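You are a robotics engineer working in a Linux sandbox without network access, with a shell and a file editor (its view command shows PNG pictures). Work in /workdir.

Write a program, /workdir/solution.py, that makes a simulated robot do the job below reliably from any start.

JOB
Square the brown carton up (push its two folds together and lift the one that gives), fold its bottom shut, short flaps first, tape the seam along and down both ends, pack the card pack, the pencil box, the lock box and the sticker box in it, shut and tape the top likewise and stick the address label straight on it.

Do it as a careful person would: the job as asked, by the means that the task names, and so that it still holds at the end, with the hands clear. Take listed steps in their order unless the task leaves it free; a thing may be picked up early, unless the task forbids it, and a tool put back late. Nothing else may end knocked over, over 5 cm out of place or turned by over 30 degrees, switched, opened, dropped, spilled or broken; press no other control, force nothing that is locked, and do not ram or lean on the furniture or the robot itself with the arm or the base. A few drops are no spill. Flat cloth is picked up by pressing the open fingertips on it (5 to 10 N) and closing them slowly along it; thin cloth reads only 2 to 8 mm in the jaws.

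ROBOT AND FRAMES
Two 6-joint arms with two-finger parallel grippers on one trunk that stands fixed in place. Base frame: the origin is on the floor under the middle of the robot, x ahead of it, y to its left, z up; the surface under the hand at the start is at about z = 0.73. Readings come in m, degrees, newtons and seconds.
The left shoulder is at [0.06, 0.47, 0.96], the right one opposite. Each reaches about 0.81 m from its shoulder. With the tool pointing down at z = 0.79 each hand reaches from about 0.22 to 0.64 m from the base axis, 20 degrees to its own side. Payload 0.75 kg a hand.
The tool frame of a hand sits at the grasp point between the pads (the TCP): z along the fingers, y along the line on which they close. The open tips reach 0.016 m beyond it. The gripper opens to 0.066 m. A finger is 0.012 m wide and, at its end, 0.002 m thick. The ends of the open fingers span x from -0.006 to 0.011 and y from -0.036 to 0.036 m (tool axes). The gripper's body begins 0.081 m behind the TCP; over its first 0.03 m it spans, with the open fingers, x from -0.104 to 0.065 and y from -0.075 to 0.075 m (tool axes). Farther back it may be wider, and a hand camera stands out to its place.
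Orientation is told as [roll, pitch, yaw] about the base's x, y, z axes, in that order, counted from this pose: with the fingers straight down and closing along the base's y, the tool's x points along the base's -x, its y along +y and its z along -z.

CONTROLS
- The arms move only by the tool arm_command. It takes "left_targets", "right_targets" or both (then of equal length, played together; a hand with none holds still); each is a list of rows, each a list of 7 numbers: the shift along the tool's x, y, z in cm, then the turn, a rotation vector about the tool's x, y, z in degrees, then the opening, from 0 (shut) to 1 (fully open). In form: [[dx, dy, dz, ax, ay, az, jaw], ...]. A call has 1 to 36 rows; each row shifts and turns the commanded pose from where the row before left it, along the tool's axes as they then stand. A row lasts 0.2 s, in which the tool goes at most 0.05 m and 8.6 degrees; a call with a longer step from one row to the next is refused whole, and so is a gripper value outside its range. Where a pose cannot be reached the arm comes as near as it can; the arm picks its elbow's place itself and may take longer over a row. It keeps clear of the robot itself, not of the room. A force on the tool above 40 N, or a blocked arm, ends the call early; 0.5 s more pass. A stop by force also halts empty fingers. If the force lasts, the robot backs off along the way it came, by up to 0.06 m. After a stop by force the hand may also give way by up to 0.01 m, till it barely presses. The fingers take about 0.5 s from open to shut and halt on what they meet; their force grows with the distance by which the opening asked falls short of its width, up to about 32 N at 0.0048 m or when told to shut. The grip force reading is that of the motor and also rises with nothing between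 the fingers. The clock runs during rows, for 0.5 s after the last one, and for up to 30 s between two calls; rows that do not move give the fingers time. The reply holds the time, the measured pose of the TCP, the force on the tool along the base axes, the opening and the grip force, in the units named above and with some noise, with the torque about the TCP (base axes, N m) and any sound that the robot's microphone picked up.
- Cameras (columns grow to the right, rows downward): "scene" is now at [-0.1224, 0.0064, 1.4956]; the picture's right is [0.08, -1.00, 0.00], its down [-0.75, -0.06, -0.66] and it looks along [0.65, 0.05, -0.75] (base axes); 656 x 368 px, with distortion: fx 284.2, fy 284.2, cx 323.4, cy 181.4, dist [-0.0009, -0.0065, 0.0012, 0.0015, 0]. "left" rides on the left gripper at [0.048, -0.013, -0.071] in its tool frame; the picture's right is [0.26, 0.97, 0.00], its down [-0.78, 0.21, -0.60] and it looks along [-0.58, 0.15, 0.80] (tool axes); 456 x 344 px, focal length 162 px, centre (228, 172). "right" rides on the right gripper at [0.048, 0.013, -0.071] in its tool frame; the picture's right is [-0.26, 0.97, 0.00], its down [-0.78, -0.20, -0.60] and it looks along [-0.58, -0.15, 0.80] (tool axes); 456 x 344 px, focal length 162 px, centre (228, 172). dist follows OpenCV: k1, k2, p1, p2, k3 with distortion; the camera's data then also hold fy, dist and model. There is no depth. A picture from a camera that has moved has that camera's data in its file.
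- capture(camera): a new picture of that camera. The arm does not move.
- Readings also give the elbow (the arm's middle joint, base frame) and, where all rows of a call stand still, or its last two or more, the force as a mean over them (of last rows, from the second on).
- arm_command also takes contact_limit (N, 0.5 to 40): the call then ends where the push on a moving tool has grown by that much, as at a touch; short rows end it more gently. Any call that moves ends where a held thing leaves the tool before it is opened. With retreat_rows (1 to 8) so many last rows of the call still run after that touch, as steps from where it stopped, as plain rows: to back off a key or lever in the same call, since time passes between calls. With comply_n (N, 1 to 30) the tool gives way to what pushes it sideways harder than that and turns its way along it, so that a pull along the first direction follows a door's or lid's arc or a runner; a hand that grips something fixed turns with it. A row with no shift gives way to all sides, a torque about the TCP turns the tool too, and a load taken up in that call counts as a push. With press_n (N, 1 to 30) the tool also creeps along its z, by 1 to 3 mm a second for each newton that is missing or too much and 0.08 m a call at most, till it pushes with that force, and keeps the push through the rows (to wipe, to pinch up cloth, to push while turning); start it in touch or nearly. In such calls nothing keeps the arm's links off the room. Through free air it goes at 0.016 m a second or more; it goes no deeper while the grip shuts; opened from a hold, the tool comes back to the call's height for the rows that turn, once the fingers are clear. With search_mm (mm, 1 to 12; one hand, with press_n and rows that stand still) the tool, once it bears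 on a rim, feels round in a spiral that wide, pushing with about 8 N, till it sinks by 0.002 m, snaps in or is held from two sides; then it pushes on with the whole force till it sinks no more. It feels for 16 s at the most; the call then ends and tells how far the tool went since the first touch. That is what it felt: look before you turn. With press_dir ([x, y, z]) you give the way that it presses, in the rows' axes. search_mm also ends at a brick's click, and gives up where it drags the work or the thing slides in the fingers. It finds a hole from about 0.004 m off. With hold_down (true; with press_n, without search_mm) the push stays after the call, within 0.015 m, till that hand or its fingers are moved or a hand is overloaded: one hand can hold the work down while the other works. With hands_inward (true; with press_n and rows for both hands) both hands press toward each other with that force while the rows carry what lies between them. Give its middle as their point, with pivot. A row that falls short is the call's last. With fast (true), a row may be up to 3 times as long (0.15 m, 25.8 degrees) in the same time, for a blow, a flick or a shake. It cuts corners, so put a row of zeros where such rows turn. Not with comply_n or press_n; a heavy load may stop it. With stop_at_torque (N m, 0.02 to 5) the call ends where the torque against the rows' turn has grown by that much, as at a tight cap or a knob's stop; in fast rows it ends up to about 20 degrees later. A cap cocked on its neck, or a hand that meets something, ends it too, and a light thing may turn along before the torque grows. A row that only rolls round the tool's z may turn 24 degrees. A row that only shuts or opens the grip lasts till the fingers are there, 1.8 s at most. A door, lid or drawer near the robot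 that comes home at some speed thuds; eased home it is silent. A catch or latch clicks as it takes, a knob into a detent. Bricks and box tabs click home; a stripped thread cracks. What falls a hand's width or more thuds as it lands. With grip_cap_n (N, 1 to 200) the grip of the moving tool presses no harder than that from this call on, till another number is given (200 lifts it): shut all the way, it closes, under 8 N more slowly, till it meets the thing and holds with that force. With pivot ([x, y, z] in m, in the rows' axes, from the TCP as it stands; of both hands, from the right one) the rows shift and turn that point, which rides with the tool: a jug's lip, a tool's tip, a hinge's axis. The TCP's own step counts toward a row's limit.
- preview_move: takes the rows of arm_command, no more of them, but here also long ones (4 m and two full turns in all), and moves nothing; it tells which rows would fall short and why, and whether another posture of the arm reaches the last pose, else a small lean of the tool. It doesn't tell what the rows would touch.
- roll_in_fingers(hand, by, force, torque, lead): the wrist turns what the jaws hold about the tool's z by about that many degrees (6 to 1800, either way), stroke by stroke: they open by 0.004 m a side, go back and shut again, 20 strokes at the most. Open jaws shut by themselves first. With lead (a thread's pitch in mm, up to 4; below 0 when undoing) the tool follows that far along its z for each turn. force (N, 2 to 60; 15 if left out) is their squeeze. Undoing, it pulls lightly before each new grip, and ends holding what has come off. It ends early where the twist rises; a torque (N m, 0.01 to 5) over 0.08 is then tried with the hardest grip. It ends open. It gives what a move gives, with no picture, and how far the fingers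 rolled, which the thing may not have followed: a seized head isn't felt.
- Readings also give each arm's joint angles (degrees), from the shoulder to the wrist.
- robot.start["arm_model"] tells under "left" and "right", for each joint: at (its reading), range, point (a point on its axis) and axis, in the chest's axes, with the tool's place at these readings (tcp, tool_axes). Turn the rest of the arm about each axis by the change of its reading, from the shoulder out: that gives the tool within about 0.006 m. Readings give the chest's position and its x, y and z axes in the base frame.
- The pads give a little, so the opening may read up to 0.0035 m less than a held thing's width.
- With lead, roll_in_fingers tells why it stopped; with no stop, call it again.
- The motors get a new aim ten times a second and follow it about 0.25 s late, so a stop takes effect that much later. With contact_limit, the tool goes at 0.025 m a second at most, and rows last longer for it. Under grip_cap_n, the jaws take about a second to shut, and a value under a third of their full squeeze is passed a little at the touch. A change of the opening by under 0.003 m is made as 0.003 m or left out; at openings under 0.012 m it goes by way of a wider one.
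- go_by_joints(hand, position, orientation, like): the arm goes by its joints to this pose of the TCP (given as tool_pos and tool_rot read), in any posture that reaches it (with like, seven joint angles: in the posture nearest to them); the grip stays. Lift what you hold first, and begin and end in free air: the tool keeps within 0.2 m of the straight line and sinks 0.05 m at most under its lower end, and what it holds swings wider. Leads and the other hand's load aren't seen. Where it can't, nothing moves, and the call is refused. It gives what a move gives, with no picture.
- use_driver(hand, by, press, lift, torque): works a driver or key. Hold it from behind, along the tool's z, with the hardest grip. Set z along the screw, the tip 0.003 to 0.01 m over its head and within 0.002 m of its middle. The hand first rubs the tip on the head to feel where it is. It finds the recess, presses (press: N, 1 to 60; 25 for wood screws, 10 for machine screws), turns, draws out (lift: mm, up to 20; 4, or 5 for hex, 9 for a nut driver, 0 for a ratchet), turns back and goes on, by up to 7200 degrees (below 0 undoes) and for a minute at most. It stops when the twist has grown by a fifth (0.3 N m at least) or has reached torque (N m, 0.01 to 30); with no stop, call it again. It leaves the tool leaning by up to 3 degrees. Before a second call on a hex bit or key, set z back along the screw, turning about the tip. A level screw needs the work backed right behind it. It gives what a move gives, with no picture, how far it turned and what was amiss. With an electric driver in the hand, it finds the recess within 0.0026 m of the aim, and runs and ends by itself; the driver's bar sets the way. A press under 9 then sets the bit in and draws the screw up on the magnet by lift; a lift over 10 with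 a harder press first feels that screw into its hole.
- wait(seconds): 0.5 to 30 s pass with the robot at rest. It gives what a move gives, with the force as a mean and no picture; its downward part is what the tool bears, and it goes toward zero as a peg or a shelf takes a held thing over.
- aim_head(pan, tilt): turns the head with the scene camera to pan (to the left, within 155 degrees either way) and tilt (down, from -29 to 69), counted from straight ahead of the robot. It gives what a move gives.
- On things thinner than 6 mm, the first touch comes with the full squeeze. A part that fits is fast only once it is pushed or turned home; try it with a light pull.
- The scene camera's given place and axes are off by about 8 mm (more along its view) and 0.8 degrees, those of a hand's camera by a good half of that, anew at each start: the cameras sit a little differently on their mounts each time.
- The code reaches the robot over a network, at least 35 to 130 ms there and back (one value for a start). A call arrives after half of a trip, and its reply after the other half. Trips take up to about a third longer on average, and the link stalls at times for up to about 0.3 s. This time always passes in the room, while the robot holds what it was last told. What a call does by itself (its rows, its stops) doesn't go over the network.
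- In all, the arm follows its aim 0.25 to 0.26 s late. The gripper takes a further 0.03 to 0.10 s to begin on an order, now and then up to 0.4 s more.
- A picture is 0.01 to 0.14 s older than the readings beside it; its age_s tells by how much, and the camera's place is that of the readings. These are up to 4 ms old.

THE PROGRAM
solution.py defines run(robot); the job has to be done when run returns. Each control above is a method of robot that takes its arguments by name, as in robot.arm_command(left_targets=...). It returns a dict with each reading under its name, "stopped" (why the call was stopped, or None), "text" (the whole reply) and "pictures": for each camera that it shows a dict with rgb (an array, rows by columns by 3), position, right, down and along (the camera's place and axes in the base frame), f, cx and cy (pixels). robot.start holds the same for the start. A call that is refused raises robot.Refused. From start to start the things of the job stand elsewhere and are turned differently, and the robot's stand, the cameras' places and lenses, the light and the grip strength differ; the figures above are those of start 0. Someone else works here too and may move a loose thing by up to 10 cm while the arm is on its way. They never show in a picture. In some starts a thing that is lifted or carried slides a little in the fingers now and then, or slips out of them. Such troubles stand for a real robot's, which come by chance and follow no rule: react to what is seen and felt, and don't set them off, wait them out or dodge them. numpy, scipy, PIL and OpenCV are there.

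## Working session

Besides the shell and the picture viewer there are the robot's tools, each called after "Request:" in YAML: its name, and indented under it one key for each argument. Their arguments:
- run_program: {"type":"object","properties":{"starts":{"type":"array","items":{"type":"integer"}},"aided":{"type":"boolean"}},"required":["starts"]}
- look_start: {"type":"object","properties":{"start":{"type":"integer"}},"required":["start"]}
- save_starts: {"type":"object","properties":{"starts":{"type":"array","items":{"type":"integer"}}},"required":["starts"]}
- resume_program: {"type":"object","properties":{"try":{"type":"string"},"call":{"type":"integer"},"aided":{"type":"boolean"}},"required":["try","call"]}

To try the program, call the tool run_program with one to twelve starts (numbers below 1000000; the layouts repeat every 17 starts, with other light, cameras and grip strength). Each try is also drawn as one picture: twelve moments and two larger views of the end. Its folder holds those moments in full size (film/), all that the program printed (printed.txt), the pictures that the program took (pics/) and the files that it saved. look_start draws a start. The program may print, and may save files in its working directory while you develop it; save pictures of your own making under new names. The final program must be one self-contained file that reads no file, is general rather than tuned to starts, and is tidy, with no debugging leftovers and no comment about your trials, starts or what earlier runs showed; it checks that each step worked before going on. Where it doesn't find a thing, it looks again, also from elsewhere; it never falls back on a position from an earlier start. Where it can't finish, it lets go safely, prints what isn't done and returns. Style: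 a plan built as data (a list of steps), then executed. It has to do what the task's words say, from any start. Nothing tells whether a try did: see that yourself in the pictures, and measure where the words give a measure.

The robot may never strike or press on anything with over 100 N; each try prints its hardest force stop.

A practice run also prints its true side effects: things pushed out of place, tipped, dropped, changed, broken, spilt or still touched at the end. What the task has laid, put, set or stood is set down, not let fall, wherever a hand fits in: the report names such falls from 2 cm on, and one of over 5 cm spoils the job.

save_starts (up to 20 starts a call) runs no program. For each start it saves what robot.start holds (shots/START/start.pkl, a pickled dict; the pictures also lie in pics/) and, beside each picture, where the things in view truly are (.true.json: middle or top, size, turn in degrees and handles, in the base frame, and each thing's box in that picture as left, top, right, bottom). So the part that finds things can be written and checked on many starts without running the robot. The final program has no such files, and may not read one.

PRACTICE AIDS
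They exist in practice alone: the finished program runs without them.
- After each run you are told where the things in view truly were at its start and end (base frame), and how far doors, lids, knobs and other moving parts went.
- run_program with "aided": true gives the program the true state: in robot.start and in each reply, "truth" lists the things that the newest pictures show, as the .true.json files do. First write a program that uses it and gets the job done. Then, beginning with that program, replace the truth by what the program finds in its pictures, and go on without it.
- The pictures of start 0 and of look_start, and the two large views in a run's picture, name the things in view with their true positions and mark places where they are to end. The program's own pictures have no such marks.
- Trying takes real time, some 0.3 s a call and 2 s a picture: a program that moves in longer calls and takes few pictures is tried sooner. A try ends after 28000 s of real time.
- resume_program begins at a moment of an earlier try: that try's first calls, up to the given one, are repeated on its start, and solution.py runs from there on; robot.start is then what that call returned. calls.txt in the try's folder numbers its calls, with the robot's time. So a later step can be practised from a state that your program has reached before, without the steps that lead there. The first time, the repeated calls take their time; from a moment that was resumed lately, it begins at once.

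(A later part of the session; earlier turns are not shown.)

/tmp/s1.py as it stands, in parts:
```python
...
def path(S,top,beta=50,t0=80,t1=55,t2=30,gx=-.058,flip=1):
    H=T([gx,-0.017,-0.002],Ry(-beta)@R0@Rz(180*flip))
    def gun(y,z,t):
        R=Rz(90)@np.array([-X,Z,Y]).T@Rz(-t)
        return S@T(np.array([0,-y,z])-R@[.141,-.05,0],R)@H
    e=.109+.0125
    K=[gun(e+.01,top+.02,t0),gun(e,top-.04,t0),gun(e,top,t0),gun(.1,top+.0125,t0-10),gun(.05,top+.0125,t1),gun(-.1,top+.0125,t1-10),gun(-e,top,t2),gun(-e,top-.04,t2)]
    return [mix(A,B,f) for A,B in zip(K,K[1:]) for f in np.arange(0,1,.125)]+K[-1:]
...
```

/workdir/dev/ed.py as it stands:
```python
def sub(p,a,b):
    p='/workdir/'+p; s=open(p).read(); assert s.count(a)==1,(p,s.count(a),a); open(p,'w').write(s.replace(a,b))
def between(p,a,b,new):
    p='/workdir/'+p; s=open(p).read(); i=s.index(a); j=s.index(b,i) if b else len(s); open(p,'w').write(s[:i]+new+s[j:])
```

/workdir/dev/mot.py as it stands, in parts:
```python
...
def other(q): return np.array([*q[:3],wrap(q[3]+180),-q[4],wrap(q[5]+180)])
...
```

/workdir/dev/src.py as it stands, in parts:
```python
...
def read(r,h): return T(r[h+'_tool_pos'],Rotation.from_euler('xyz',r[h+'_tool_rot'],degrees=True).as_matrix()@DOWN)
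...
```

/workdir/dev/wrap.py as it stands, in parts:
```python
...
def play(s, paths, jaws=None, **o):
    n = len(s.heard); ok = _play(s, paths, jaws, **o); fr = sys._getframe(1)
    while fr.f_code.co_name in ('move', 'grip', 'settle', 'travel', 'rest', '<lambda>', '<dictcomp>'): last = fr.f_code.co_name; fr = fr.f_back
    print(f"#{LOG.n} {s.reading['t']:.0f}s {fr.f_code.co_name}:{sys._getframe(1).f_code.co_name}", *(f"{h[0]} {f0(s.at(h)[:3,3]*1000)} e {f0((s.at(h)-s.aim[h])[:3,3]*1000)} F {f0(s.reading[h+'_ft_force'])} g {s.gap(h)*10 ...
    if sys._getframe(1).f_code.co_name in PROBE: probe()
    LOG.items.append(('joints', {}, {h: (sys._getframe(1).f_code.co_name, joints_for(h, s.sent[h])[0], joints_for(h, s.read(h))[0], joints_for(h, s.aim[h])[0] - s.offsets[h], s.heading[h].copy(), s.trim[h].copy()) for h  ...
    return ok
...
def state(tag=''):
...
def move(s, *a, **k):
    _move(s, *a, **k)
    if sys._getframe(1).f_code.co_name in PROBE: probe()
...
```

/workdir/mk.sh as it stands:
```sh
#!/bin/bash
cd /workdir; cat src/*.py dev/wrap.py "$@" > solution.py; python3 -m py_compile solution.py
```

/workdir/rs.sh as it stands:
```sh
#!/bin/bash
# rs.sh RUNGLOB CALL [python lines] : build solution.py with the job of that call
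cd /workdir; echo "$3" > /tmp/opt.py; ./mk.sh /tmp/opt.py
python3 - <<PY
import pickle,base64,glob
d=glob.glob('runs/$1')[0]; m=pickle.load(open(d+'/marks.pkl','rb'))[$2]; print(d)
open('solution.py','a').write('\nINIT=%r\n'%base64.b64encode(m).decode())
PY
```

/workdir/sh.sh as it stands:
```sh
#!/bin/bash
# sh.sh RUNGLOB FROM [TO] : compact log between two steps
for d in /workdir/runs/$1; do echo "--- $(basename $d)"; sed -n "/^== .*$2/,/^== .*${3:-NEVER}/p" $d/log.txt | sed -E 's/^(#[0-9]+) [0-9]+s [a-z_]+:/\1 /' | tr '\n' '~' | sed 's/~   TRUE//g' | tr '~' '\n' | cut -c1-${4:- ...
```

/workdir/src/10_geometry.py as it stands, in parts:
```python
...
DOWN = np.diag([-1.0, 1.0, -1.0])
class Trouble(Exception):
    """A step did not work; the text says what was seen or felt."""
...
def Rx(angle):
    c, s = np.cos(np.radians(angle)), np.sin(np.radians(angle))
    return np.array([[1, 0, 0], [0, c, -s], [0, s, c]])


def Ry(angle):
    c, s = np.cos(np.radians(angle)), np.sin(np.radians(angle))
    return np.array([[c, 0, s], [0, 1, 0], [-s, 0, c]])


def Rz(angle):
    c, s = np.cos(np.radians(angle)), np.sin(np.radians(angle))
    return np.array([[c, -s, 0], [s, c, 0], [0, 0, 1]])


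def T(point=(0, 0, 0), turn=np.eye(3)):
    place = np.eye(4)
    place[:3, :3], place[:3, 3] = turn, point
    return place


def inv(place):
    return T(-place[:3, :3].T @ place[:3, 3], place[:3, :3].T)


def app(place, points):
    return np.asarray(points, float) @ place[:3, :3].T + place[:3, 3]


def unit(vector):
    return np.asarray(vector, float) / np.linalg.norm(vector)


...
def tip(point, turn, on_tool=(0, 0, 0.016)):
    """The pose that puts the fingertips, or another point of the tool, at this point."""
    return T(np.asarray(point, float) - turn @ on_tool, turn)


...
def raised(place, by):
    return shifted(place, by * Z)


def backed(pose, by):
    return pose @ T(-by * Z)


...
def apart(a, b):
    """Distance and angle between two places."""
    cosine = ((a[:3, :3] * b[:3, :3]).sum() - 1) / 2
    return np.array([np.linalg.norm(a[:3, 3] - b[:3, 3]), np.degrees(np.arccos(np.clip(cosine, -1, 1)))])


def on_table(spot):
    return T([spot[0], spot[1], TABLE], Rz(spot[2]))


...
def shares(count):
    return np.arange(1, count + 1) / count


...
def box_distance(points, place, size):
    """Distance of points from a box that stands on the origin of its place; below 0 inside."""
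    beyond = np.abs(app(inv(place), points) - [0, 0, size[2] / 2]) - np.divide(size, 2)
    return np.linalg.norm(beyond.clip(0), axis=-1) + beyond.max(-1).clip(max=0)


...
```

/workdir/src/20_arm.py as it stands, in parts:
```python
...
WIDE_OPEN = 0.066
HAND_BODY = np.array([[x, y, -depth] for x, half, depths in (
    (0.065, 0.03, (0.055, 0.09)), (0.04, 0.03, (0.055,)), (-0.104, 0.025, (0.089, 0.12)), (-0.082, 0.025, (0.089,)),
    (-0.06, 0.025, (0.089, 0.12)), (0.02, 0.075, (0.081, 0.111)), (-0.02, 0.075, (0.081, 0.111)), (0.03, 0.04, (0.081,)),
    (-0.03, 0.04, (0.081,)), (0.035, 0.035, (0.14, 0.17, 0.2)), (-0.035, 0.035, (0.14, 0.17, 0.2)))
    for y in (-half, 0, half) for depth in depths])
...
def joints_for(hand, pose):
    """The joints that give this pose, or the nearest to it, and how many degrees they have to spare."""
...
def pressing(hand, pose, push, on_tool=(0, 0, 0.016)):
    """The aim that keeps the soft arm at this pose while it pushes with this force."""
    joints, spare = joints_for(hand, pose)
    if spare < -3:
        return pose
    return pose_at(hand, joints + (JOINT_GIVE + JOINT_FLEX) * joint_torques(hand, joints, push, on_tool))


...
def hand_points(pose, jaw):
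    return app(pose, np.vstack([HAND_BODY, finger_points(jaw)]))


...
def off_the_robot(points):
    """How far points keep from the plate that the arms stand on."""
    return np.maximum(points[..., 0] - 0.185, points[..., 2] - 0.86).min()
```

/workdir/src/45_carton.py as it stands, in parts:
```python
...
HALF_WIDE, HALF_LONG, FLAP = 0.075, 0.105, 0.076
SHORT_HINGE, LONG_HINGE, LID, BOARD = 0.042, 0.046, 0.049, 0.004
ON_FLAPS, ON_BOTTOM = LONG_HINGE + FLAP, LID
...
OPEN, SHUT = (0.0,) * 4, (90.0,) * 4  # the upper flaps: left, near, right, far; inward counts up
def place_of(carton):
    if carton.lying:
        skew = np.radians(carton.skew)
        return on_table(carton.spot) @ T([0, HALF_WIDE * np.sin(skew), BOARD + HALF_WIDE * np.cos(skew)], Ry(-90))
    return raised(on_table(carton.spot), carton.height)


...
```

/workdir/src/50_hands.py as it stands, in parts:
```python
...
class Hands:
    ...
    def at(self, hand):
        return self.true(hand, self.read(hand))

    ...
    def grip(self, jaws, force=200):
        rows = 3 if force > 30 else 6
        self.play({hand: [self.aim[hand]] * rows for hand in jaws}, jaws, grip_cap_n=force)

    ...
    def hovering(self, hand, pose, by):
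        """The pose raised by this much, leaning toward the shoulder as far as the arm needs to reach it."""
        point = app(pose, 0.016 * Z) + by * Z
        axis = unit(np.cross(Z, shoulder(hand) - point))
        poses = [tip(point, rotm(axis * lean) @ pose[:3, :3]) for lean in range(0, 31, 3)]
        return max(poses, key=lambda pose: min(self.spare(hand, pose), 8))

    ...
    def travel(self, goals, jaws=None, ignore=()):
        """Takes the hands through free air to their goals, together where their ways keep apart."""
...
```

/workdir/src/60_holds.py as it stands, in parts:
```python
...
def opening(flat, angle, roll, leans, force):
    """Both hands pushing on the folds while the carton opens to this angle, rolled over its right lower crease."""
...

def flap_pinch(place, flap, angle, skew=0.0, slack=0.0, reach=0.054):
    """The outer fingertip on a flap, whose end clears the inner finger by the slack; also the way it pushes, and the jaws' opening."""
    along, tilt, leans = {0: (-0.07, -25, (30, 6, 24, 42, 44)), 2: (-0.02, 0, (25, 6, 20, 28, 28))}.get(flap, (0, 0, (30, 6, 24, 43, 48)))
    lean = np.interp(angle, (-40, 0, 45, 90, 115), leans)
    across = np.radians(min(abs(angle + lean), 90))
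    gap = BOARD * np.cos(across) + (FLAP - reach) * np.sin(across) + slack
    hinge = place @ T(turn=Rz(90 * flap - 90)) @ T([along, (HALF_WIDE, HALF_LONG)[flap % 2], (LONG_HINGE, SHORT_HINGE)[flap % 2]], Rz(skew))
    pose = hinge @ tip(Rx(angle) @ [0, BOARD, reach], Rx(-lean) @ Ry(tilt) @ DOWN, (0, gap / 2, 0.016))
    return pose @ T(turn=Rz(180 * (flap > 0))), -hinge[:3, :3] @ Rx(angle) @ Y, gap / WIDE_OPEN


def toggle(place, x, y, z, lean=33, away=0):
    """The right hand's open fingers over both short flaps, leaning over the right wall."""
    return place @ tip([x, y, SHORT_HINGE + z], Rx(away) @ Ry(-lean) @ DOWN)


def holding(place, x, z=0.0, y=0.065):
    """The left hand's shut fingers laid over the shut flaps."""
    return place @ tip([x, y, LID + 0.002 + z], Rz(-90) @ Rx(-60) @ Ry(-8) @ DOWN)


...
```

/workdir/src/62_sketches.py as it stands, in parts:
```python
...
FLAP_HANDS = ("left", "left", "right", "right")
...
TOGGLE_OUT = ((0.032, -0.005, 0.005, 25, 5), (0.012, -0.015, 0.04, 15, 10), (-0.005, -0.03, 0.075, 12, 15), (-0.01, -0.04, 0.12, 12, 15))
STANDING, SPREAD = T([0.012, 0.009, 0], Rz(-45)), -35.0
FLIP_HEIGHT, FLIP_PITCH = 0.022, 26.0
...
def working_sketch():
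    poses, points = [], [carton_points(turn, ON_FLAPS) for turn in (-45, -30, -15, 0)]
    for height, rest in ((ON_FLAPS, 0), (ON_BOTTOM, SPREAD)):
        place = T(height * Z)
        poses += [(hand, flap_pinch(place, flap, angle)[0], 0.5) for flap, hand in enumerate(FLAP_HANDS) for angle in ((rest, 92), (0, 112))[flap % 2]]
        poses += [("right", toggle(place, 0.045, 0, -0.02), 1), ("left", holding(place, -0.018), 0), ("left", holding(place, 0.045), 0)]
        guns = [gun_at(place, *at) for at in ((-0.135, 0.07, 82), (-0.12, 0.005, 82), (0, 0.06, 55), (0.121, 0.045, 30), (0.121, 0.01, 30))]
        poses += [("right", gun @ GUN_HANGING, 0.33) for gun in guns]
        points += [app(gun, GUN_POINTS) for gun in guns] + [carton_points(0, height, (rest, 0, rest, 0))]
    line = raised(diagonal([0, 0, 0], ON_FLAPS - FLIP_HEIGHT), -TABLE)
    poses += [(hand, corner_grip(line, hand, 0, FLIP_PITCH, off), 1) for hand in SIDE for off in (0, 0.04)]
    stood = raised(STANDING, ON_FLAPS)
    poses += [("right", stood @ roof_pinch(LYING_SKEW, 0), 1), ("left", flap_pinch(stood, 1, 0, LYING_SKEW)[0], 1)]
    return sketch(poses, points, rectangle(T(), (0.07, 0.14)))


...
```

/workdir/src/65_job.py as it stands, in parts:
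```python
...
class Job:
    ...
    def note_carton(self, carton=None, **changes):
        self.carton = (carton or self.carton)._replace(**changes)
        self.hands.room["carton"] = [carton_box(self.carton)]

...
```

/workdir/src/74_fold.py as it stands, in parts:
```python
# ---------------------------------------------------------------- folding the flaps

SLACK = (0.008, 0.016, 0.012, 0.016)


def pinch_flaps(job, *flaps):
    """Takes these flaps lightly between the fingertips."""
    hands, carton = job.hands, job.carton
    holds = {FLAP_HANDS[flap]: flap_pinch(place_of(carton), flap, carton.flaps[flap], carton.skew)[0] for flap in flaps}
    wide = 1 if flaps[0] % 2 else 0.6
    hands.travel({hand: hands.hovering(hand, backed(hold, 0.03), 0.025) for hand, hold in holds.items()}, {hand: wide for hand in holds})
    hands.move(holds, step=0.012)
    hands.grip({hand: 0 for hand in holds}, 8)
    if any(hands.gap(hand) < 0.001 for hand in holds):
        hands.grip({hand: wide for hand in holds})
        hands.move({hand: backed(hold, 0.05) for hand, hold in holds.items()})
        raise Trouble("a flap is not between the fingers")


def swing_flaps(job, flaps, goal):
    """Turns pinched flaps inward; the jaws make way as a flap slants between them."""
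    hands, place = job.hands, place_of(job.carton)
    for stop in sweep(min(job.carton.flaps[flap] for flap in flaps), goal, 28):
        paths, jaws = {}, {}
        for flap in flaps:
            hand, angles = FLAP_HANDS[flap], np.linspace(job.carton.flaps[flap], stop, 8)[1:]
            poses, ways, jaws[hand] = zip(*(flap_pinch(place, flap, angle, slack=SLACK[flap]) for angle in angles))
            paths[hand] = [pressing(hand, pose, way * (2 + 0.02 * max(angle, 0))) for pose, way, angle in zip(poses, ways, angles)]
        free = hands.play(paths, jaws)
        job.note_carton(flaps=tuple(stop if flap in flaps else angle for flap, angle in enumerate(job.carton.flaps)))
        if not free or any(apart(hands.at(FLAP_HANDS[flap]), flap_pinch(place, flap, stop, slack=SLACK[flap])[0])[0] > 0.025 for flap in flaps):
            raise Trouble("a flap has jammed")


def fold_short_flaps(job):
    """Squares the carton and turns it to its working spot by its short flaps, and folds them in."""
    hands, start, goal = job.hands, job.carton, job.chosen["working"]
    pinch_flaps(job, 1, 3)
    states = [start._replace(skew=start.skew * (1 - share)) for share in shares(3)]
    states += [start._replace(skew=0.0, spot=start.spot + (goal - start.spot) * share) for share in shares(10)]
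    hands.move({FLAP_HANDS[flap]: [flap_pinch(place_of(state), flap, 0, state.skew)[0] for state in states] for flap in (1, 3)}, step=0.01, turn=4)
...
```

```bash
cd /workdir; cat > /tmp/a.py <<'E'
import sys; sys.path.insert(0,'/workdir/dev')
from src import *
np.set_printoptions(precision=0,suppress=True,linewidth=200)
def side(place,angle,tilt,flip):
    return place@T([HALF_WIDE,0,LONG_HINGE],Ry(-angle))@T([BOARD/2,.093,.056],Rz(-90)@Ry(-tilt)@DOWN@Rz(flip))
for tilt in (35,50,65,80):
 for flip in (0,180):
  print('tilt',tilt,flip)
  for spot in ([.4,-.1,55],[.37,-.13,45],[.38,-.085,60]):
   o=[]
   for h,a0 in ((ON_FLAPS,0),(ON_BOTTOM,-35)):
    place=raised(on_table(spot),h); P=[side(place,a,tilt,flip) for a in np.linspace(a0,72,12)]+[backed(side(place,a,tilt,flip),.045) for a in (72,a0)]
    J=[joints_for('left',p) for p in P]; sp=min(s for _,s in J); pl=min(off_the_robot(hand_points(p,.5)) for p in P)
    tg=min(cdist(hand_points(side(place,a,tilt,flip),0),hand_points(toggle(place,.045,0,-.02),1)).min() for a in (0,18,36))
    o.append(f'{J[0][0]}->{J[11][0]} sp {sp:.0f} pl {pl*1000:.0f} tg {tg*1000:.0f}')
   print('  ',' | '.join(o))
E
python3 /tmp/a.py
```

```text
tilt 35 0
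   [ 61.  20.  89. -23.  40.  40.]->[ 81.  58.  52. -73.  93.  32.] sp 11 pl 16 tg 21 | [ 45.  25. 107.  80.  22. -50.]->[ 81.  66.  50. -73.  92.  38.] sp 3 pl -12 tg 21
   [ 61.  23.  86. -15.  38.  25.]->[ 83.  54.  60. -76.  85.  34.] sp 16 pl 10 tg 21 | [ 45.  30.  99.  70.  30. -46.]->[ 83.  62.  58. -77.  84.  41.] sp 8 pl -34 tg 21
   [ 65.  17.  95. -29.  42.  52.]->[ 83.  59.  50. -71. 100.  33.] sp 8 pl 10 tg 21 | [ 49.  20. 116.  99.  15. -62.]->[ 83.  67.  48. -70.  98.  39.] sp 0 pl -33 tg 21
tilt 35 180
   [  61.   20.   89.  -23.   40. -140.]->[  81.   58.   52.  -73.   93. -148.] sp 11 pl 16 tg 20 | [ 45.  25. 107.  80.  22. 130.]->[  81.   66.   50.  -73.   92. -142.] sp 3 pl -16 tg 20
   [  61.   23.   86.  -15.   38. -155.]->[  83.   54.   60.  -76.   85. -146.] sp 16 pl 10 tg 20 | [ 45.  30.  99.  70.  30. 134.]->[  83.   62.   58.  -77.   84. -139.] sp -2 pl -34 tg 20
   [  65.   17.   95.  -29.   42. -128.]->[  83.   59.   50.  -71.  100. -147.] sp 8 pl 10 tg 20 | [ 49.  20. 116.  99.  15. 118.]->[  83.   67.   48.  -70.   98. -141.] sp 0 pl -33 tg 20
tilt 50 0
   [ 63.  17. 102. -57.  26.  74.]->[ 81.  48.  74. -83.  79.  45.] sp 20 pl 12 tg 26 | [  49.   25.  116.  151.   21. -116.]->[ 81.  57.  72. -84.  79.  52.] sp 2 pl -24 tg 26
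   [ 63.  19. 100. -47.  19.  57.]->[ 82.  45.  80. -88.  72.  47.] sp 13 pl 6 tg 26 | [ 48.  28. 109. 124.  23. -96.]->[ 82.  54.  78. -91.  72.  55.] sp -2 pl -34 tg 26
   [ 68.  15. 106. -62.  32.  85.]->[ 84.  49.  73. -79.  86.  45.] sp 21 pl 3 tg 26 | [  54.   21.  123.  177.   23. -135.]->[ 84.  58.  70. -80.  85.  52.] sp -2 pl -41 tg 26
tilt 50 180
   [  63.   17.  102.  -57.   26. -106.]->[  81.   48.   74.  -83.   79. -135.] sp 20 pl 12 tg 26 | [ 49.  25. 116. 151.  21.  64.]->[  81.   57.   72.  -84.   79. -128.] sp 2 pl -25 tg 26
   [  63.   19.  100.  -47.   19. -123.]->[  82.   45.   80.  -88.   72. -133.] sp 13 pl 6 tg 26 | [ 48.  28. 109. 124.  23.  84.]->[  82.   54.   78.  -91.   72. -125.] sp -2 pl -34 tg 26
   [ 68.  15. 106. -62.  32. -95.]->[  84.   49.   73.  -79.   86. -135.] sp 21 pl 3 tg 26 | [ 54.  21. 123. 177.  23.  45.]->[  84.   58.   70.  -80.   85. -128.] sp -2 pl -41 tg 26
tilt 65 0
   [  65.   18.  111. -109.   29.  126.]->[ 80.  42.  90. -99.  69.  59.] sp 23 pl 1 tg 26 | [  54.   28.  120. -174.   39. -146.]->[  80.   52.   88. -102.   71.   66.] sp -2 pl -33 tg 26
   [  64.   19.  109. -124.   21.  134.]->[  80.   40.   94. -107.   63.   63.] sp 15 pl 1 tg 26 | [  52.   31.  115.  168.   36. -135.]->[  80.   50.   92. -110.   66.   71.] sp -4 pl -33 tg 26
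   [  71.   16.  114. -101.   37.  124.]->[ 83.  42.  89. -93.  76.  57.] sp 28 pl -3 tg 26 | [  60.   26.  126. -159.   43. -153.]->[ 83.  52.  87. -95.  76.  65.] sp 4 pl -41 tg 26
tilt 65 180
   [  65.   18.  111. -109.   29.  -54.]->[  80.   42.   90.  -99.   69. -121.] sp 23 pl 1 tg 26 | [  54.   28.  120. -174.   39.   34.]->[  80.   52.   88. -102.   71. -114.] sp 1 pl -33 tg 26
   [  64.   19.  109. -124.   21.  -46.]->[  80.   40.   94. -107.   63. -117.] sp 15 pl 1 tg 26 | [ 52.  31. 115. 168.  36.  45.]->[  80.   50.   92. -110.   66. -109.] sp -4 pl -33 tg 26
   [  71.   16.  114. -101.   37.  -56.]->[  83.   42.   89.  -93.   76. -123.] sp 28 pl -3 tg 26 | [  60.   26.  126. -159.   43.   27.]->[  83.   52.   87.  -95.   76. -115.] sp 16 pl -41 tg 26
tilt 80 0
   [  67.   23.  116. -135.   47.  151.]->[  77.   38.  102. -120.   64.   74.] sp 24 pl 0 tg 24 | [  59.   35.  120. -158.   59. -154.]->[  77.   49.   99. -123.   68.   82.] sp -4 pl -47 tg 24
   [  65.   24.  114. -150.   41.  160.]->[  76.   37.  105. -131.   59.   80.] sp 15 pl 0 tg 24 | [  57.   36.  117. -172.   55. -148.]->[  76.   48.  102. -134.   65.   86.] sp 1 pl -47 tg 24
   [  73.   21.  118. -123.   53.  147.]->[  81.   38.  102. -111.   69.   71.] sp 28 pl -12 tg 24 | [  66.   34.  125. -146.   63. -157.]->[  81.   49.   99. -114.   72.   79.] sp -3 pl -49 tg 24
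tilt 80 180
   [  67.   23.  116. -135.   47.  -29.]->[  77.   38.  102. -120.   64. -106.] sp 32 pl 0 tg 24 | [  59.   35.  120. -158.   59.   26.]->[  77.   49.   99. -123.   68.  -98.] sp 17 pl -47 tg 24
   [  65.   24.  114. -150.   41.  -20.]->[  76.   37.  105. -131.   59. -100.] sp 25 pl 0 tg 24 | [  57.   36.  117. -172.   55.   32.]->[  76.   48.  102. -134.   65.  -94.] sp 3 pl -47 tg 24
   [  73.   21.  118. -123.   53.  -33.]->[  81.   38.  102. -111.   69. -109.] sp 32 pl -12 tg 24 | [  66.   34.  125. -146.   63.   23.]->[  81.   49.   99. -114.   72. -101.] sp 21 pl -49 tg 24
```

```bash
cd /workdir; cat > /tmp/a.py <<'E'
import sys; sys.path.insert(0,'/workdir/dev')
from src import *
np.set_printoptions(precision=0,suppress=True,linewidth=200)
def fp(place,angle,lean,tilt,y=.086,slack=0,reach=.054):
    across=np.radians(min(abs(angle+lean),90)); gap=BOARD*np.cos(across)+(FLAP-reach)*np.sin(across)+slack
    hinge=place@T(turn=Rz(-90))@T([-y,HALF_WIDE,LONG_HINGE])
    return hinge@tip(Rx(angle)@[0,BOARD,reach],Rx(-lean)@Ry(-tilt)@DOWN,(0,gap/2,.016))
for tilt in (20,28,35,42):
  print('tilt',tilt)
  for spot in ([.4,-.1,55],[.37,-.13,45],[.38,-.085,60],[.4,-.1,45]):
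   o=[]
   for h,a0 in ((ON_FLAPS,0),(ON_BOTTOM,-25)):
    place=raised(on_table(spot),h); P=[fp(place,a,-a,tilt) for a in np.linspace(a0,40,12)]
    Q=[fp(place,np.interp(s,(0,.5,1),(40,50,90)),np.interp(s,(0,.5,1),(-40,24,42)),np.interp(s,(0,.5,1),(tilt,15,10)),slack=.008) for s in np.linspace(0,1,16)]
    J=[joints_for('left',p) for p in P+Q]; sp=min(s for _,s in J); pl=min(off_the_robot(hand_points(p,.5)) for p in P+Q)
    tg=min(cdist(hand_points(p,0)[:len(HAND_BODY)],hand_points(toggle(place,.045,0,-.02),1)).min() for p in P)
    w=app(inv(place),hand_points(P[-1],0)); d=box_distance(w,T([-.077,0,0]),(.004,.21,.122)).min()
    o.append(f'{J[0][0][3:]}->{J[11][0][3:]} q5min {min(j[4] for j,_ in J):.0f} sp {sp:.0f} pl {pl*1000:.0f} tg {tg*1000:.0f} fl {d*1000:.0f}')
   print('  ',' | '.join(o))
E
python3 /tmp/a.py
```

```text
tilt 20
   [-9. 63. 26.]->[-44.  96.  29.] q5min 55 sp 7 pl 93 tg 8 fl -0 | [30. 40. -4.]->[-43.  88.  37.] q5min 40 sp 14 pl 43 tg 5 fl -0
   [-6. 64. 16.]->[-44.  89.  25.] q5min 62 sp 11 pl 90 tg 8 fl -0 | [ 31.  47. -11.]->[-45.  81.  33.] q5min 47 sp 17 pl 36 tg 5 fl -0
   [-12.  62.  36.]->[-43. 100.  36.] q5min 47 sp 10 pl 88 tg 8 fl -0 | [29. 33.  2.]->[-42.  92.  43.] q5min 33 sp 16 pl 39 tg 5 fl -0
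   [-4. 62. 11.]->[-44.  83.  26.] q5min 62 sp 24 pl 93 tg 8 fl -0 | [ 33.  50. -16.]->[-46.  75.  34.] q5min 48 sp 22 pl 46 tg 5 fl -0
tilt 28
   [-15.  51.  32.]->[-48.  84.  36.] q5min 51 sp 24 pl 83 tg 17 fl 9 | [35. 27. -9.]->[-49.  77.  44.] q5min 27 sp 21 pl 36 tg 16 fl 9
   [-9. 51. 20.]->[-49.  77.  32.] q5min 51 sp 28 pl 83 tg 17 fl 9 | [ 38.  35. -17.]->[-51.  70.  41.] q5min 34 sp 23 pl 32 tg 16 fl 9
   [-19.  52.  43.]->[-47.  89.  42.] q5min 47 sp 25 pl 83 tg 17 fl 9 | [31. 20.  1.]->[-47.  82.  49.] q5min 20 sp 14 pl 32 tg 16 fl 9
   [-7. 49. 14.]->[-50.  71.  33.] q5min 49 sp 32 pl 87 tg 17 fl 9 | [ 40.  38. -23.]->[-53.  65.  42.] q5min 35 sp 26 pl 40 tg 16 fl 9
tilt 35
   [-22.  42.  39.]->[-53.  75.  43.] q5min 42 sp 31 pl 75 tg 29 fl 20 | [ 44.  17. -17.]->[-56.  70.  51.] q5min 17 sp 11 pl 28 tg 29 fl 20
   [-15.  40.  25.]->[-54.  68.  39.] q5min 40 sp 31 pl 75 tg 29 fl 20 | [ 48.  24. -27.]->[-58.  62.  48.] q5min 22 sp 16 pl 28 tg 29 fl 20
   [-29.  44.  51.]->[-52.  81.  47.] q5min 44 sp 31 pl 75 tg 29 fl 20 | [36.  9. -2.]->[-54.  75.  56.] q5min 9 sp 3 pl 24 tg 29 fl 20
   [-10.  38.  17.]->[-56.  63.  39.] q5min 38 sp 32 pl 82 tg 29 fl 20 | [ 51.  28. -34.]->[-61.  57.  50.] q5min 23 sp 17 pl 36 tg 29 fl 20
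tilt 42
   [-34.  33.  51.]->[-60.  68.  50.] q5min 33 sp 27 pl 72 tg 45 fl 31 | [ 81.   7. -52.]->[-64.  63.  59.] q5min 5 sp -1 pl 22 tg 45 fl 31
   [-24.  30.  34.]->[-62.  60.  47.] q5min 30 sp 24 pl 66 tg 45 fl 31 | [ 71.  15. -49.]->[-67.  56.  57.] q5min 11 sp 5 pl 19 tg 45 fl 31
   [-41.  37.  64.]->[-58.  74.  54.] q5min 37 sp 31 pl 66 tg 45 fl 31 | [-177.    2. -148.]->[-61.  69.  63.] q5min 2 sp -4 pl 14 tg 45 fl 31
   [-18.  27.  25.]->[-64.  55.  48.] q5min 27 sp 21 pl 75 tg 45 fl 31 | [ 72.  20. -54.]->[-71.  51.  59.] q5min 12 sp 6 pl 34 tg 45 fl 31
```

```bash
cd /workdir; python3 - <<'E'
exec(open('/workdir/dev/ed.py').read())
between('src/60_holds.py','def flap_pinch','def toggle','''def flap_pinch(place, flap, angle, skew=0.0, slack=0.0, firm=0.0):
    """The outer fingertip on a flap, whose end clears the inner finger by the slack; in a firm pinch the fingers lie along it.

    Gives the pose, the way that the finger pushes, and the jaws' opening.
    """
    along, reach, tilt, leans = {0: (-0.086, 0.05, -12 - 18 * firm, (25, 6, 22, 44, 44)),
                                 2: (-0.02, 0.056, 0, (25, 6, 20, 28, 28))}.get(flap, (0, 0.054, 0, (30, 6, 24, 43, 48)))
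    lean = np.interp(angle, (-40, 0, 45, 90, 115), leans) * (1 - firm) - angle * firm
    across = np.radians(min(abs(angle + lean), 90))
    gap = BOARD * np.cos(across) + (FLAP - reach) * np.sin(across) + slack
    hinge = place @ T(turn=Rz(90 * flap - 90)) @ T([along, (HALF_WIDE, HALF_LONG)[flap % 2], (LONG_HINGE, SHORT_HINGE)[flap % 2]], Rz(skew))
    pose = hinge @ tip(Rx(angle) @ [0, BOARD, reach], Rx(-lean) @ Ry(tilt) @ DOWN, (0, gap / 2, 0.016))
    return pose @ T(turn=Rz(180 * (flap > 0))), -hinge[:3, :3] @ Rx(angle) @ Y, gap / WIDE_OPEN


''')
open('src/74_fold.py','w').write('''# ---------------------------------------------------------------- folding the flaps

SLACK = 0.014


def pinch_flaps(job, *flaps):
    """Takes these flaps between the fingertips: the left long one firmly, others lightly."""
    hands, carton = job.hands, job.carton
    holds = {FLAP_HANDS[flap]: flap_pinch(place_of(carton), flap, carton.flaps[flap], carton.skew, firm=flap == 0)[0] for flap in flaps}
    wide = 1 if flaps[0] % 2 else 0.7
    hands.travel({hand: hands.hovering(hand, backed(hold, 0.035), 0.02) for hand, hold in holds.items()}, {hand: wide for hand in holds})
    hands.move(holds, step=0.012)
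    hands.grip({hand: 0 for hand in holds}, 200 if flaps == (0,) else 8)
    if any(hands.gap(hand) < 0.001 for hand in holds):
        hands.grip({hand: wide for hand in holds})
        hands.move({hand: backed(hold, 0.05) for hand, hold in holds.items()})
        raise Trouble("a flap is not between the fingers")


def swing_flaps(job, goals, firm=(0, 0)):
    """Turns flaps inward to these angles; firm tells how the left hand's pinch begins and ends."""
    hands, place, paths, jaws, ends = job.hands, place_of(job.carton), {}, {}, {}
    count = 2 + int(max(*(abs(goal - job.carton.flaps[flap]) / 4 for flap, goal in goals.items()), 14 * (firm[0] - firm[1])))
    for flap, goal in goals.items():
        hand = FLAP_HANDS[flap]
        paths[hand], jaws[hand] = [], []
        for share in shares(count):
            angle, held = np.interp(share, (0, 1), (job.carton.flaps[flap], goal)), np.interp(share, (0, 1), firm) * (flap == 0)
            ends[hand], way, jaw = flap_pinch(place, flap, angle, slack=SLACK * (held < 1), firm=held)
            force = (7.5, 5.0)[flap % 2] * np.clip(0.3 + angle / 20, 0.3, 1) * min(1, 4 * (1 - held))
            paths[hand].append(pressing(hand, ends[hand], way * force))
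            jaws[hand].append(jaw * (held < 1))
    free = hands.play(paths, jaws, grip_cap_n=200)
    job.note_carton(flaps=tuple(goals.get(flap, angle) for flap, angle in enumerate(job.carton.flaps)))
    if not free or any(apart(hands.at(hand), end)[0] > 0.025 for hand, end in ends.items()):
        raise Trouble("a flap has jammed")


def fold_short_flaps(job):
    """Squares the carton and turns it to its working spot by its short flaps, and folds them in."""
    hands, start, goal = job.hands, job.carton, job.chosen["working"]
    pinch_flaps(job, 1, 3)
    states = [start._replace(skew=start.skew * (1 - share)) for share in shares(3)]
    states += [start._replace(skew=0.0, spot=start.spot + (goal - start.spot) * share) for share in shares(10)]
    hands.move({FLAP_HANDS[flap]: [flap_pinch(place_of(state), flap, 0, state.skew)[0] for state in states] for flap in (1, 3)}, step=0.01, turn=4)
    job.note_carton(states[-1], flaps=(start.flaps[0], 0, start.flaps[2], 0))
    for angle in (30, 102):
        swing_flaps(job, {1: angle, 3: angle})


def fold_long_flaps(job):
    """The right hand keeps both short flaps down until the left long flap is over them; then it folds the other."""
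    hands, place = job.hands, place_of(job.carton)
    near, way, _ = flap_pinch(place, 1, 104, slack=-0.022)
    leaving = [raised(flap_pinch(place, 3, angle, slack=SLACK)[0], up) for angle, up in ((70, 0.015), (40, 0.05))]
    hands.move({"left": pressing("left", near, 4 * way), "right": [*leaving, toggle(place, 0.045, -0.02, 0.1)]}, {"left": 0}, step=0.02)
    hands.grip({"right": 1})
    hands.move({"right": [pressing("right", toggle(place, 0.045, y, z), -force * Z) for y, z, force in
                          ((-0.02, 0.05, 0), (-0.018, -0.008, 4), (0, -0.014, 6))]}, step=0.008)
    hands.move({"left": raised(backed(near, 0.07), 0.045)}, step=0.02)
    pinch_flaps(job, 0)
    swing_flaps(job, {0: 42}, (1, 1))
    hands.grip({"right": 0.3})
    hands.move({"right": [toggle(place, *way) for way in TOGGLE_OUT]}, step=0.012, turn=5)
    pinch_flaps(job, 2)
    swing_flaps(job, {0: 45, 2: 8}, (1, 1))
    swing_flaps(job, {0: 56, 2: 30}, (1, 0))
    swing_flaps(job, {0: 90, 2: 70})
    swing_flaps(job, {2: 90})
    hands.move({"left": [pressing("left", holding(place, x, z), -force * Z) for x, z, force in
                         ((0.016, 0.004, 7), (-0.018, 0.008, 8), (-0.018, 0, 18))]}, {"left": 0}, step=0.005, turn=4)
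    hands.move({"right": raised(backed(hands.aim["right"], 0.05), 0.04)}, step=0.02)
    job.note_carton(flaps=SHUT)


''')
sub('src/62_sketches.py','''for flap, hand in enumerate(FLAP_HANDS) for angle in ((rest, 92), (0, 112))[flap % 2]]
''','''for flap, hand in enumerate(FLAP_HANDS) for angle in ((rest, 92), (0, 112))[flap % 2]]
        poses += [("left", flap_pinch(place, 0, angle, firm=1)[0], 0.5) for angle in (rest, 45)]
''')
sub('src/62_sketches.py',"-45)), -35.0","-45)), -27.0")
E
./rs.sh 078_start14 115 "PROBE={'swing_flaps','fold_short_flaps','fold_long_flaps'}; once('square','stand','fold')"
```

```text
runs/078_start14
```

Request:
resume_program:
  try: "078_start14"
  call: 115
  aided: true

```text
start 14: the program ran to its end; ended at 257 s after 37 calls; force stops 1, the hardest at 47 N; side effects: parcel back bottom is still touched; parcel front bottom is still touched; picture: runs/083_start14/film.png
truly, at the start (base frame, m): card pack middle [0.382, 0.125, 0.742], turned -87.0 degrees; brown carton inside top [0.447, -0.075, 0.808], turned -90.0 degrees; pencil box middle [0.55, 0.074, 0.739], turned -6.0 degrees; lock box middle [0.482, 0.229, 0.746], turned 33.0 degrees; sticker box middle [0.477, 0.318, 0.744], turned -27.0 degrees; address label middle [0.63, 0.16, 0.806], turned -90.0 degrees; brown carton front bottom flap middle [0.403, -0.075, 0.732], turned to 0.0 degrees (shut 90.0, open 0.0); brown carton left bottom flap middle [0.407, -0.045, 0.738], turned to 0.0 degrees (shut 90.0, open 0.0); brown carton back bottom flap middle [0.403, -0.225, 0.741], turned to 0.0 degrees (shut 90.0, open 0.0); brown carton left wall middle [0.487, -0.045, 0.738], turned to 2.0 degrees (shut 90.0, open 0.0); brown carton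 back wall middle [0.487, -0.225, 0.741], turned to 178.0 degrees (shut 90.0, open 0.0); brown carton left top flap middle [0.567, -0.045, 0.738], turned to 0.0 degrees (shut 90.0, open 0.0); brown carton front top flap middle [0.571, -0.075, 0.732], turned to 0.0 degrees (shut 90.0, open 0.0); brown carton back top flap middle [0.571, -0.225, 0.741], turned to 0.0 degrees (shut 90.0, open 0.0)
truly, at the end (base frame, m): brown carton middle [0.389, -0.125, 0.849], turned -18.0 degrees; card pack middle [0.388, 0.396, 0.742], turned -179.0 degrees; brown carton inside top [0.413, -0.052, 0.888], turned -18.0 degrees; pencil box middle [0.546, 0.396, 0.739], turned -179.0 degrees; lock box middle [0.482, 0.229, 0.746], turned 33.0 degrees; sticker box middle [0.477, 0.318, 0.744], turned -27.0 degrees; address label middle [0.63, 0.16, 0.806], turned -90.0 degrees; brown carton front bottom flap middle [0.393, -0.113, 0.931], turned to 18.2 degrees (shut 90.0, open 0.0); brown carton left bottom flap middle [0.35, -0.033, 0.89], turned to 90.0 degrees (shut 90.0, open 0.0); brown carton left wall middle [0.314, -0.02, 0.848], turned to 87.5 degrees (shut 90.0, open 0.0); brown carton back bottom flap middle [0.431, -0.017, 0.893], turned to 90.3 degrees (shut 90.0, open 0.0); brown carton right bottom flap middle [0.482, -0.072, 0.89], turned to 90.0 degrees (shut 90.0, open 0.0); brown carton back wall middle [0.442, 0.019, 0.848], turned to 92.5 degrees (shut 90.0, open 0.0); brown carton left top flap middle [0.313, -0.021, 0.768], turned to -0.6 degrees (shut 90.0, open 0.0); brown carton back top flap middle [0.438, 0.007, 0.766], turned to 19.1 degrees (shut 90.0, open 0.0); brown carton front top flap middle [0.386, -0.136, 0.767], turned to -15.5 degrees (shut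 90.0, open 0.0)
truly, parts that move: brown carton front bottom flap turns from 90 (shut) to 0 (open) degrees: 0 at the start, -0.6 to 23.6 on the way, 18.2 at the end; brown carton left bottom flap turns from 90 (shut) to 0 (open) degrees: 0 at the start, -3 to 111.2 on the way, 90 at the end; brown carton back bottom flap turns from 90 (shut) to 0 (open) degrees: 0 at the start, -1.8 to 90.3 on the way, 90.3 at the end; brown carton left wall turns from 90 (shut) to 0 (open) degrees: 2 at the start, 2 to 89.7 on the way, 87.5 at the end; brown carton back wall turns from 90 (shut) to 0 (open) degrees: 178 at the start, 90.3 to 178 on the way, 92.5 at the end; brown carton left top flap turns from 90 (shut) to 0 (open) degrees: 0 at the start, -0.6 to 0 on the way, -0.6 at the end; brown carton front top flap turns from 90 (shut) to 0 (open) degrees: 0 at the start, -15.5 to 1.8 on the way, -15.5 at the end; brown carton back top flap turns from 90 (shut) to 0 (open) degrees: 0 at the start, 0 to 19.2 on the way, 19.1 at the end
```

```bash
cd /workdir; ./sh.sh '083*' "short flaps" | tail -n +6
```

```text
#119 move l 310,-39,964 e -2,-0,-1 F -5,11,-3 g 3.3 | r 489,-163,965 e 1,-1,1 F -6,-5,-2 g 3.3 |   BBF=-2 LBF=-3 LW=90 RBF=-3 at 400,-96,856 yaw 55
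#121 swing_flaps l 344,-59,958 e -7,-3,-0 F 3,-8,5 g 32.3 | r 457,-141,960 e 9,-11,1 F -3,-6,3 g 33.0 |   BBF=-2 LBF=35 LW=88 RBF=27 at 397,-96,851 yaw 54
#123 swing_flaps l 354,-71,900 e -1,-3,6 F 2,-4,3 g 35.0 | r 443,-132,906 e 1,2,6 F -8,-4,4 g 35.6 |   BBF=-2 LBF=111 LW=88 RBF=110 at 396,-98,851 yaw 54  BBF=-2 LBF=111 LW=88
   OWN at 400,-100,55 skew 0 flaps -2,102,1,102
== 125 [7] fold the bottom's long flaps
#126 move l 346,-62,885 e 1,-1,2 F 3,-7,1 g 0.0 | r 437,-80,1005 e 0,2,-3 F 6,5,0 g 36.3 |   BBF=-2 FTF=2 LBF=111 LW=87 RBF=56 at 395,-95,899 yaw 55
#128 grip r 438,-80,1004 e 1,2,-3 F 6,5,-0 g 66.0 | 
#129 move r 420,-74,884 e 3,0,5 F 2,-1,4 g 66.0 |   BBF=-2 FTF=2 LBF=111 LW=88 RBF=117 at 393,-94,851 yaw 54
#131 move l 304,-36,985 e -3,-1,-4 F 2,-7,-1 g 0.0 |   BBF=-2 FTF=2 LBF=104 LW=87 RBF=117 at 393,-93,851 yaw 54
#133 travel l 352,27,1013 e -2,-2,0 F -4,6,-2 g 46.6 | 
#134 move l 367,18,961 e -1,-1,-1 F -0,0,2 g 46.6 | 
#135 grip l 370,21,960 e 2,2,-1 F -3,5,2 g 2.6 | 
#136 swing_flaps l 344,-16,947 e 2,2,-0 F -3,12,1 g 2.6 |   BBF=39 FTF=2 LBF=105 LW=87 RBF=118 at 392,-96,851 yaw 55
#138 grip r 416,-75,879 e -0,0,-0 F 1,0,2 g 19.8 | 
#139 move r 428,-134,1026 e -1,3,-3 F 0,1,-2 g 19.8 |   BBF=38 LBF=82 LW=87 RBF=94 at 400,-98,857 yaw 56
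#141 travel r 371,-177,1022 e 1,1,-3 F 6,5,2 g 45.8 | 
#142 move r 373,-175,970 e 1,-0,-0 F 1,0,2 g 45.8 | 
#143 grip r 372,-177,968 e 0,-2,-3 F -1,-4,2 g 3.3 | 
#144 swing_flaps l 347,-15,946 e 6,5,1 F -3,14,2 g 3.1 | r 384,-162,971 e 3,-4,-2 F -4,-8,-2 g 23.8 |   BBF=41 LBF=83 LW=87 RBF=88 at 403,-92,854 yaw 58
#146 swing_flaps l 349,-20,957 e 22,12,19 F 2,9,12 g 39.2 | r 397,-150,967 e 5,-10,2 F -3,-8,9 g 31.9 |   BBF=42 FBF=10 LBF=84 LW=88 RBF=88 at 406,-88,851 yaw 66
#148 swing_flaps l 347,-22,925 e 10,3,18 F 1,10,18 g 40.3 | r 410,-125,951 e 5,0,21 F -5,-7,26 g 36.1 |   BBF=90 BTF=12 FBF=24 LBF=90 LW=87 RBF=90 at 412,-64,850 yaw 72
   STOP stopped in row 7 (right hand): the force on the tool passed its limit at 47 N (the readings are from after the
#150 swing_flaps r 413,-118,951 e 0,0,0 F -4,-5,5 g 35.2 |   BBF=90 BTF=19 FBF=18 LBF=90 LW=88 RBF=90 at 416,-53,848 yaw 72
Trouble a flap has jammed  BBF=90 BTF=19 FBF=18 LBF=90 LW=88 RBF=90 at 416,-53,848 yaw 72
real 118
```

```bash
cd /workdir; python3 - <<'E'
exec(open('/workdir/dev/ed.py').read())
between('src/74_fold.py','def swing_flaps','def fold_short','''def swing_flaps(job, goals, firm=(0, 0), braced=None):
    """Turns flaps inward to these angles. Firm tells how the pinch begins and ends; braced is where the left hand holds the carton."""
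    hands, place, paths, jaws, ends = job.hands, place_of(job.carton), {}, {}, {}
    count = 2 + int(max(*(abs(goal - job.carton.flaps[flap]) / 4 for flap, goal in goals.items()), 14 * (firm[0] - firm[1])))
    for flap, goal in goals.items():
        hand = FLAP_HANDS[flap]
        for share in shares(count):
            angle, held = np.interp(share, (0, 1), (job.carton.flaps[flap], goal)), np.interp(share, (0, 1), firm)
            ends[hand], way, jaw = flap_pinch(place, flap, angle, slack=SLACK * (held < 1), firm=held)
            push = (unit(way - 1.5 * Z) if flap == 0 else way) * (9, 5)[flap % 2] * np.clip(0.3 + angle / 20, 0.3, 1) * min(1, 4 * (1 - held))
            paths.setdefault(hand, []).append(pressing(hand, ends[hand], push))
            jaws.setdefault(hand, []).append(jaw * (held < 1))
            if braced is not None:
                paths.setdefault("left", []).append(pressing("left", braced, -0.5 * push * [1, 1, 0] - 18 * Z))
    free = hands.play(paths, jaws, grip_cap_n=200)
    job.note_carton(flaps=tuple(goals.get(flap, angle) for flap, angle in enumerate(job.carton.flaps)))
    if not free or any(apart(hands.at(hand), end)[0] > 0.025 for hand, end in ends.items()):
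        raise Trouble("a flap has jammed")


''')
between('src/74_fold.py','    pinch_flaps(job, 2)','    hands.move({"right": raised(backed(hands.aim','''    swing_flaps(job, {0: 50}, (1, 1))
    swing_flaps(job, {0: 62}, (1, 0))
    swing_flaps(job, {0: 88})
    hands.move({"left": [pressing("left", holding(place, 0.022), -force * Z) for force in (9, 18)]}, {"left": 0}, step=0.008, turn=5)
    pinch_flaps(job, 2)
    for angle in (30, 88):
        swing_flaps(job, {2: angle}, braced=holding(place, 0.022))
    hands.move({"left": [pressing("left", holding(place, x, z), -force * Z) for x, z, force in
                         ((0.016, 0.002, 8), (-0.018, 0.008, 8), (-0.018, 0, 18))]}, step=0.005, turn=4)
''')
sub('src/60_holds.py','2: (-0.02, 0.056','2: (0.0, 0.056')
E
./rs.sh 083_start14 125 "PROBE={'swing_flaps','fold_short_flaps','fold_long_flaps'}; once('square','stand','fold')"
```

```text
runs/083_start14
```

Request:
resume_program:
  try: "083_start14"
  call: 125
  aided: true

```text
start 14: the program ran to its end; ended at 268 s after 32 calls; force stops 1, the hardest at 40 N; side effects: parcel back bottom is still touched; parcel front bottom is still touched; picture: runs/084_start14/film.png
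truly, at the start (base frame, m): card pack middle [0.382, 0.125, 0.742], turned -87.0 degrees; brown carton inside top [0.447, -0.075, 0.808], turned -90.0 degrees; pencil box middle [0.55, 0.074, 0.739], turned -6.0 degrees; lock box middle [0.482, 0.229, 0.746], turned 33.0 degrees; sticker box middle [0.477, 0.318, 0.744], turned -27.0 degrees; address label middle [0.63, 0.16, 0.806], turned -90.0 degrees; brown carton front bottom flap middle [0.403, -0.075, 0.732], turned to 0.0 degrees (shut 90.0, open 0.0); brown carton left bottom flap middle [0.407, -0.045, 0.738], turned to 0.0 degrees (shut 90.0, open 0.0); brown carton back bottom flap middle [0.403, -0.225, 0.741], turned to 0.0 degrees (shut 90.0, open 0.0); brown carton left wall middle [0.487, -0.045, 0.738], turned to 2.0 degrees (shut 90.0, open 0.0); brown carton back wall middle [0.487, -0.225, 0.741], turned to 178.0 degrees (shut 90.0, open 0.0); brown carton left top flap middle [0.567, -0.045, 0.738], turned to 0.0 degrees (shut 90.0, open 0.0); brown carton front top flap middle [0.571, -0.075, 0.732], turned to 0.0 degrees (shut 90.0, open 0.0); brown carton back top flap middle [0.571, -0.225, 0.741], turned to 0.0 degrees (shut 90.0, open 0.0)
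truly, at the end (base frame, m): brown carton middle [0.369, -0.186, 0.851], turned -28.0 degrees; card pack middle [0.388, 0.396, 0.742], turned -179.0 degrees; brown carton inside top [0.405, -0.118, 0.891], turned -28.0 degrees; pencil box middle [0.546, 0.396, 0.739], turned -179.0 degrees; lock box middle [0.482, 0.229, 0.746], turned 33.0 degrees; sticker box middle [0.477, 0.318, 0.744], turned -27.0 degrees; address label middle [0.63, 0.16, 0.806], turned -90.0 degrees; brown carton front bottom flap middle [0.387, -0.153, 0.897], turned to 90.3 degrees (shut 90.0, open 0.0); brown carton back bottom flap middle [0.429, -0.087, 0.897], turned to 90.2 degrees (shut 90.0, open 0.0); brown carton left bottom flap middle [0.346, -0.089, 0.893], turned to 90.0 degrees (shut 90.0, open 0.0); brown carton right bottom flap middle [0.469, -0.151, 0.893], turned to 90.0 degrees (shut 90.0, open 0.0); brown carton left wall middle [0.313, -0.07, 0.851], turned to 87.4 degrees (shut 90.0, open 0.0); brown carton back wall middle [0.446, -0.054, 0.851], turned to 92.6 degrees (shut 90.0, open 0.0); brown carton left top flap middle [0.313, -0.07, 0.772], turned to -0.6 degrees (shut 90.0, open 0.0); brown carton back top flap middle [0.447, -0.053, 0.768], turned to -0.9 degrees (shut 90.0, open 0.0); brown carton front top flap middle [0.37, -0.185, 0.768], turned to 2.4 degrees (shut 90.0, open 0.0)
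truly, parts that move: brown carton front bottom flap turns from 90 (shut) to 0 (open) degrees: 0 at the start, -0.1 to 90.3 on the way, 90.3 at the end; brown carton left bottom flap turns from 90 (shut) to 0 (open) degrees: 0 at the start, -3 to 111.2 on the way, 90 at the end; brown carton back bottom flap turns from 90 (shut) to 0 (open) degrees: 0 at the start, -1.8 to 90.3 on the way, 90.2 at the end; brown carton left wall turns from 90 (shut) to 0 (open) degrees: 2 at the start, 2 to 89.7 on the way, 87.4 at the end; brown carton back wall turns from 90 (shut) to 0 (open) degrees: 178 at the start, 90.3 to 178 on the way, 92.6 at the end; brown carton left top flap turns from 90 (shut) to 0 (open) degrees: 0 at the start, -0.6 to 0 on the way, -0.6 at the end; brown carton front top flap turns from 90 (shut) to 0 (open) degrees: 0 at the start, 0 to 2.4 on the way, 2.4 at the end; brown carton back top flap turns from 90 (shut) to 0 (open) degrees: 0 at the start, -3 to 3 on the way, -0.9 at the end
```

```bash
cd /workdir; ./sh.sh '084*' "long flaps" | tail -n +10
```

```text
#136 swing_flaps l 344,-16,946 e 2,3,-0 F -3,12,0 g 2.6 |   BBF=39 FTF=2 LBF=104 LW=87 RBF=118 at 392,-96,851 yaw 55
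#138 grip r 416,-73,880 e -0,1,1 F -1,0,3 g 19.8 | 
#139 move r 428,-134,1026 e -1,3,-3 F 1,0,-3 g 19.8 |   BBF=38 LBF=82 LW=87 RBF=92 at 399,-98,856 yaw 56
#141 swing_flaps l 342,-24,945 e 3,0,5 F -0,9,3 g 2.9 |   BBF=44 LBF=84 LW=87 RBF=92 at 399,-98,857 yaw 56
#143 swing_flaps l 339,-29,939 e 5,-2,13 F 4,-5,8 g 39.4 |   BBF=67 LBF=87 LW=87 RBF=89 at 394,-102,856 yaw 58
#145 swing_flaps l 344,-29,925 e 8,-5,21 F 2,0,15 g 38.3 |   BBF=90 LBF=90 LW=87 RBF=90 at 396,-104,854 yaw 58
#147 move l 355,-33,907 e -2,-17,48 F -0,-1,30 g 0.0 |   BBF=90 BTF=-3 LBF=90 LW=87 RBF=90 at 394,-116,851 yaw 59
#149 travel r 354,-166,1022 e 1,0,-3 F 6,4,1 g 45.8 | 
#150 move r 357,-164,970 e 1,-0,-0 F 0,0,2 g 45.8 | 
#151 grip r 354,-166,966 e -2,-3,-4 F -2,-3,6 g 6.6 | 
#152 swing_flaps r 376,-133,962 e -1,-5,-2 F -2,-6,4 g 31.7 | l 358,-30,907 e 11,-6,47 F -6,12,29 g 0.0 |   BBF=90 FBF=42 LBF=90 LW=87 RBF=90 at 397,-112,851 yaw 60
#154 swing_flaps r 390,-112,922 e 1,3,15 F -6,-5,21 g 35.0 | l 360,-27,907 e 4,-10,48 F -3,12,34 g 0.0 |   BBF=90 BTF=3 FBF=90 LBF=90 LW=87 RBF=90 at 399,-108,851 yaw 59
   STOP stopped in row 22 (left hand): the force on the tool passed its limit at 40 N (the readings are from after the
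#156 move l 365,-40,907 e 0,0,0 F -0,1,2 g 0.0 | 
Trouble a move was stopped by a force  BBF=90 FBF=90 LBF=90 LW=87 RBF=90 at 408,-120,851 yaw 62
real 102
```

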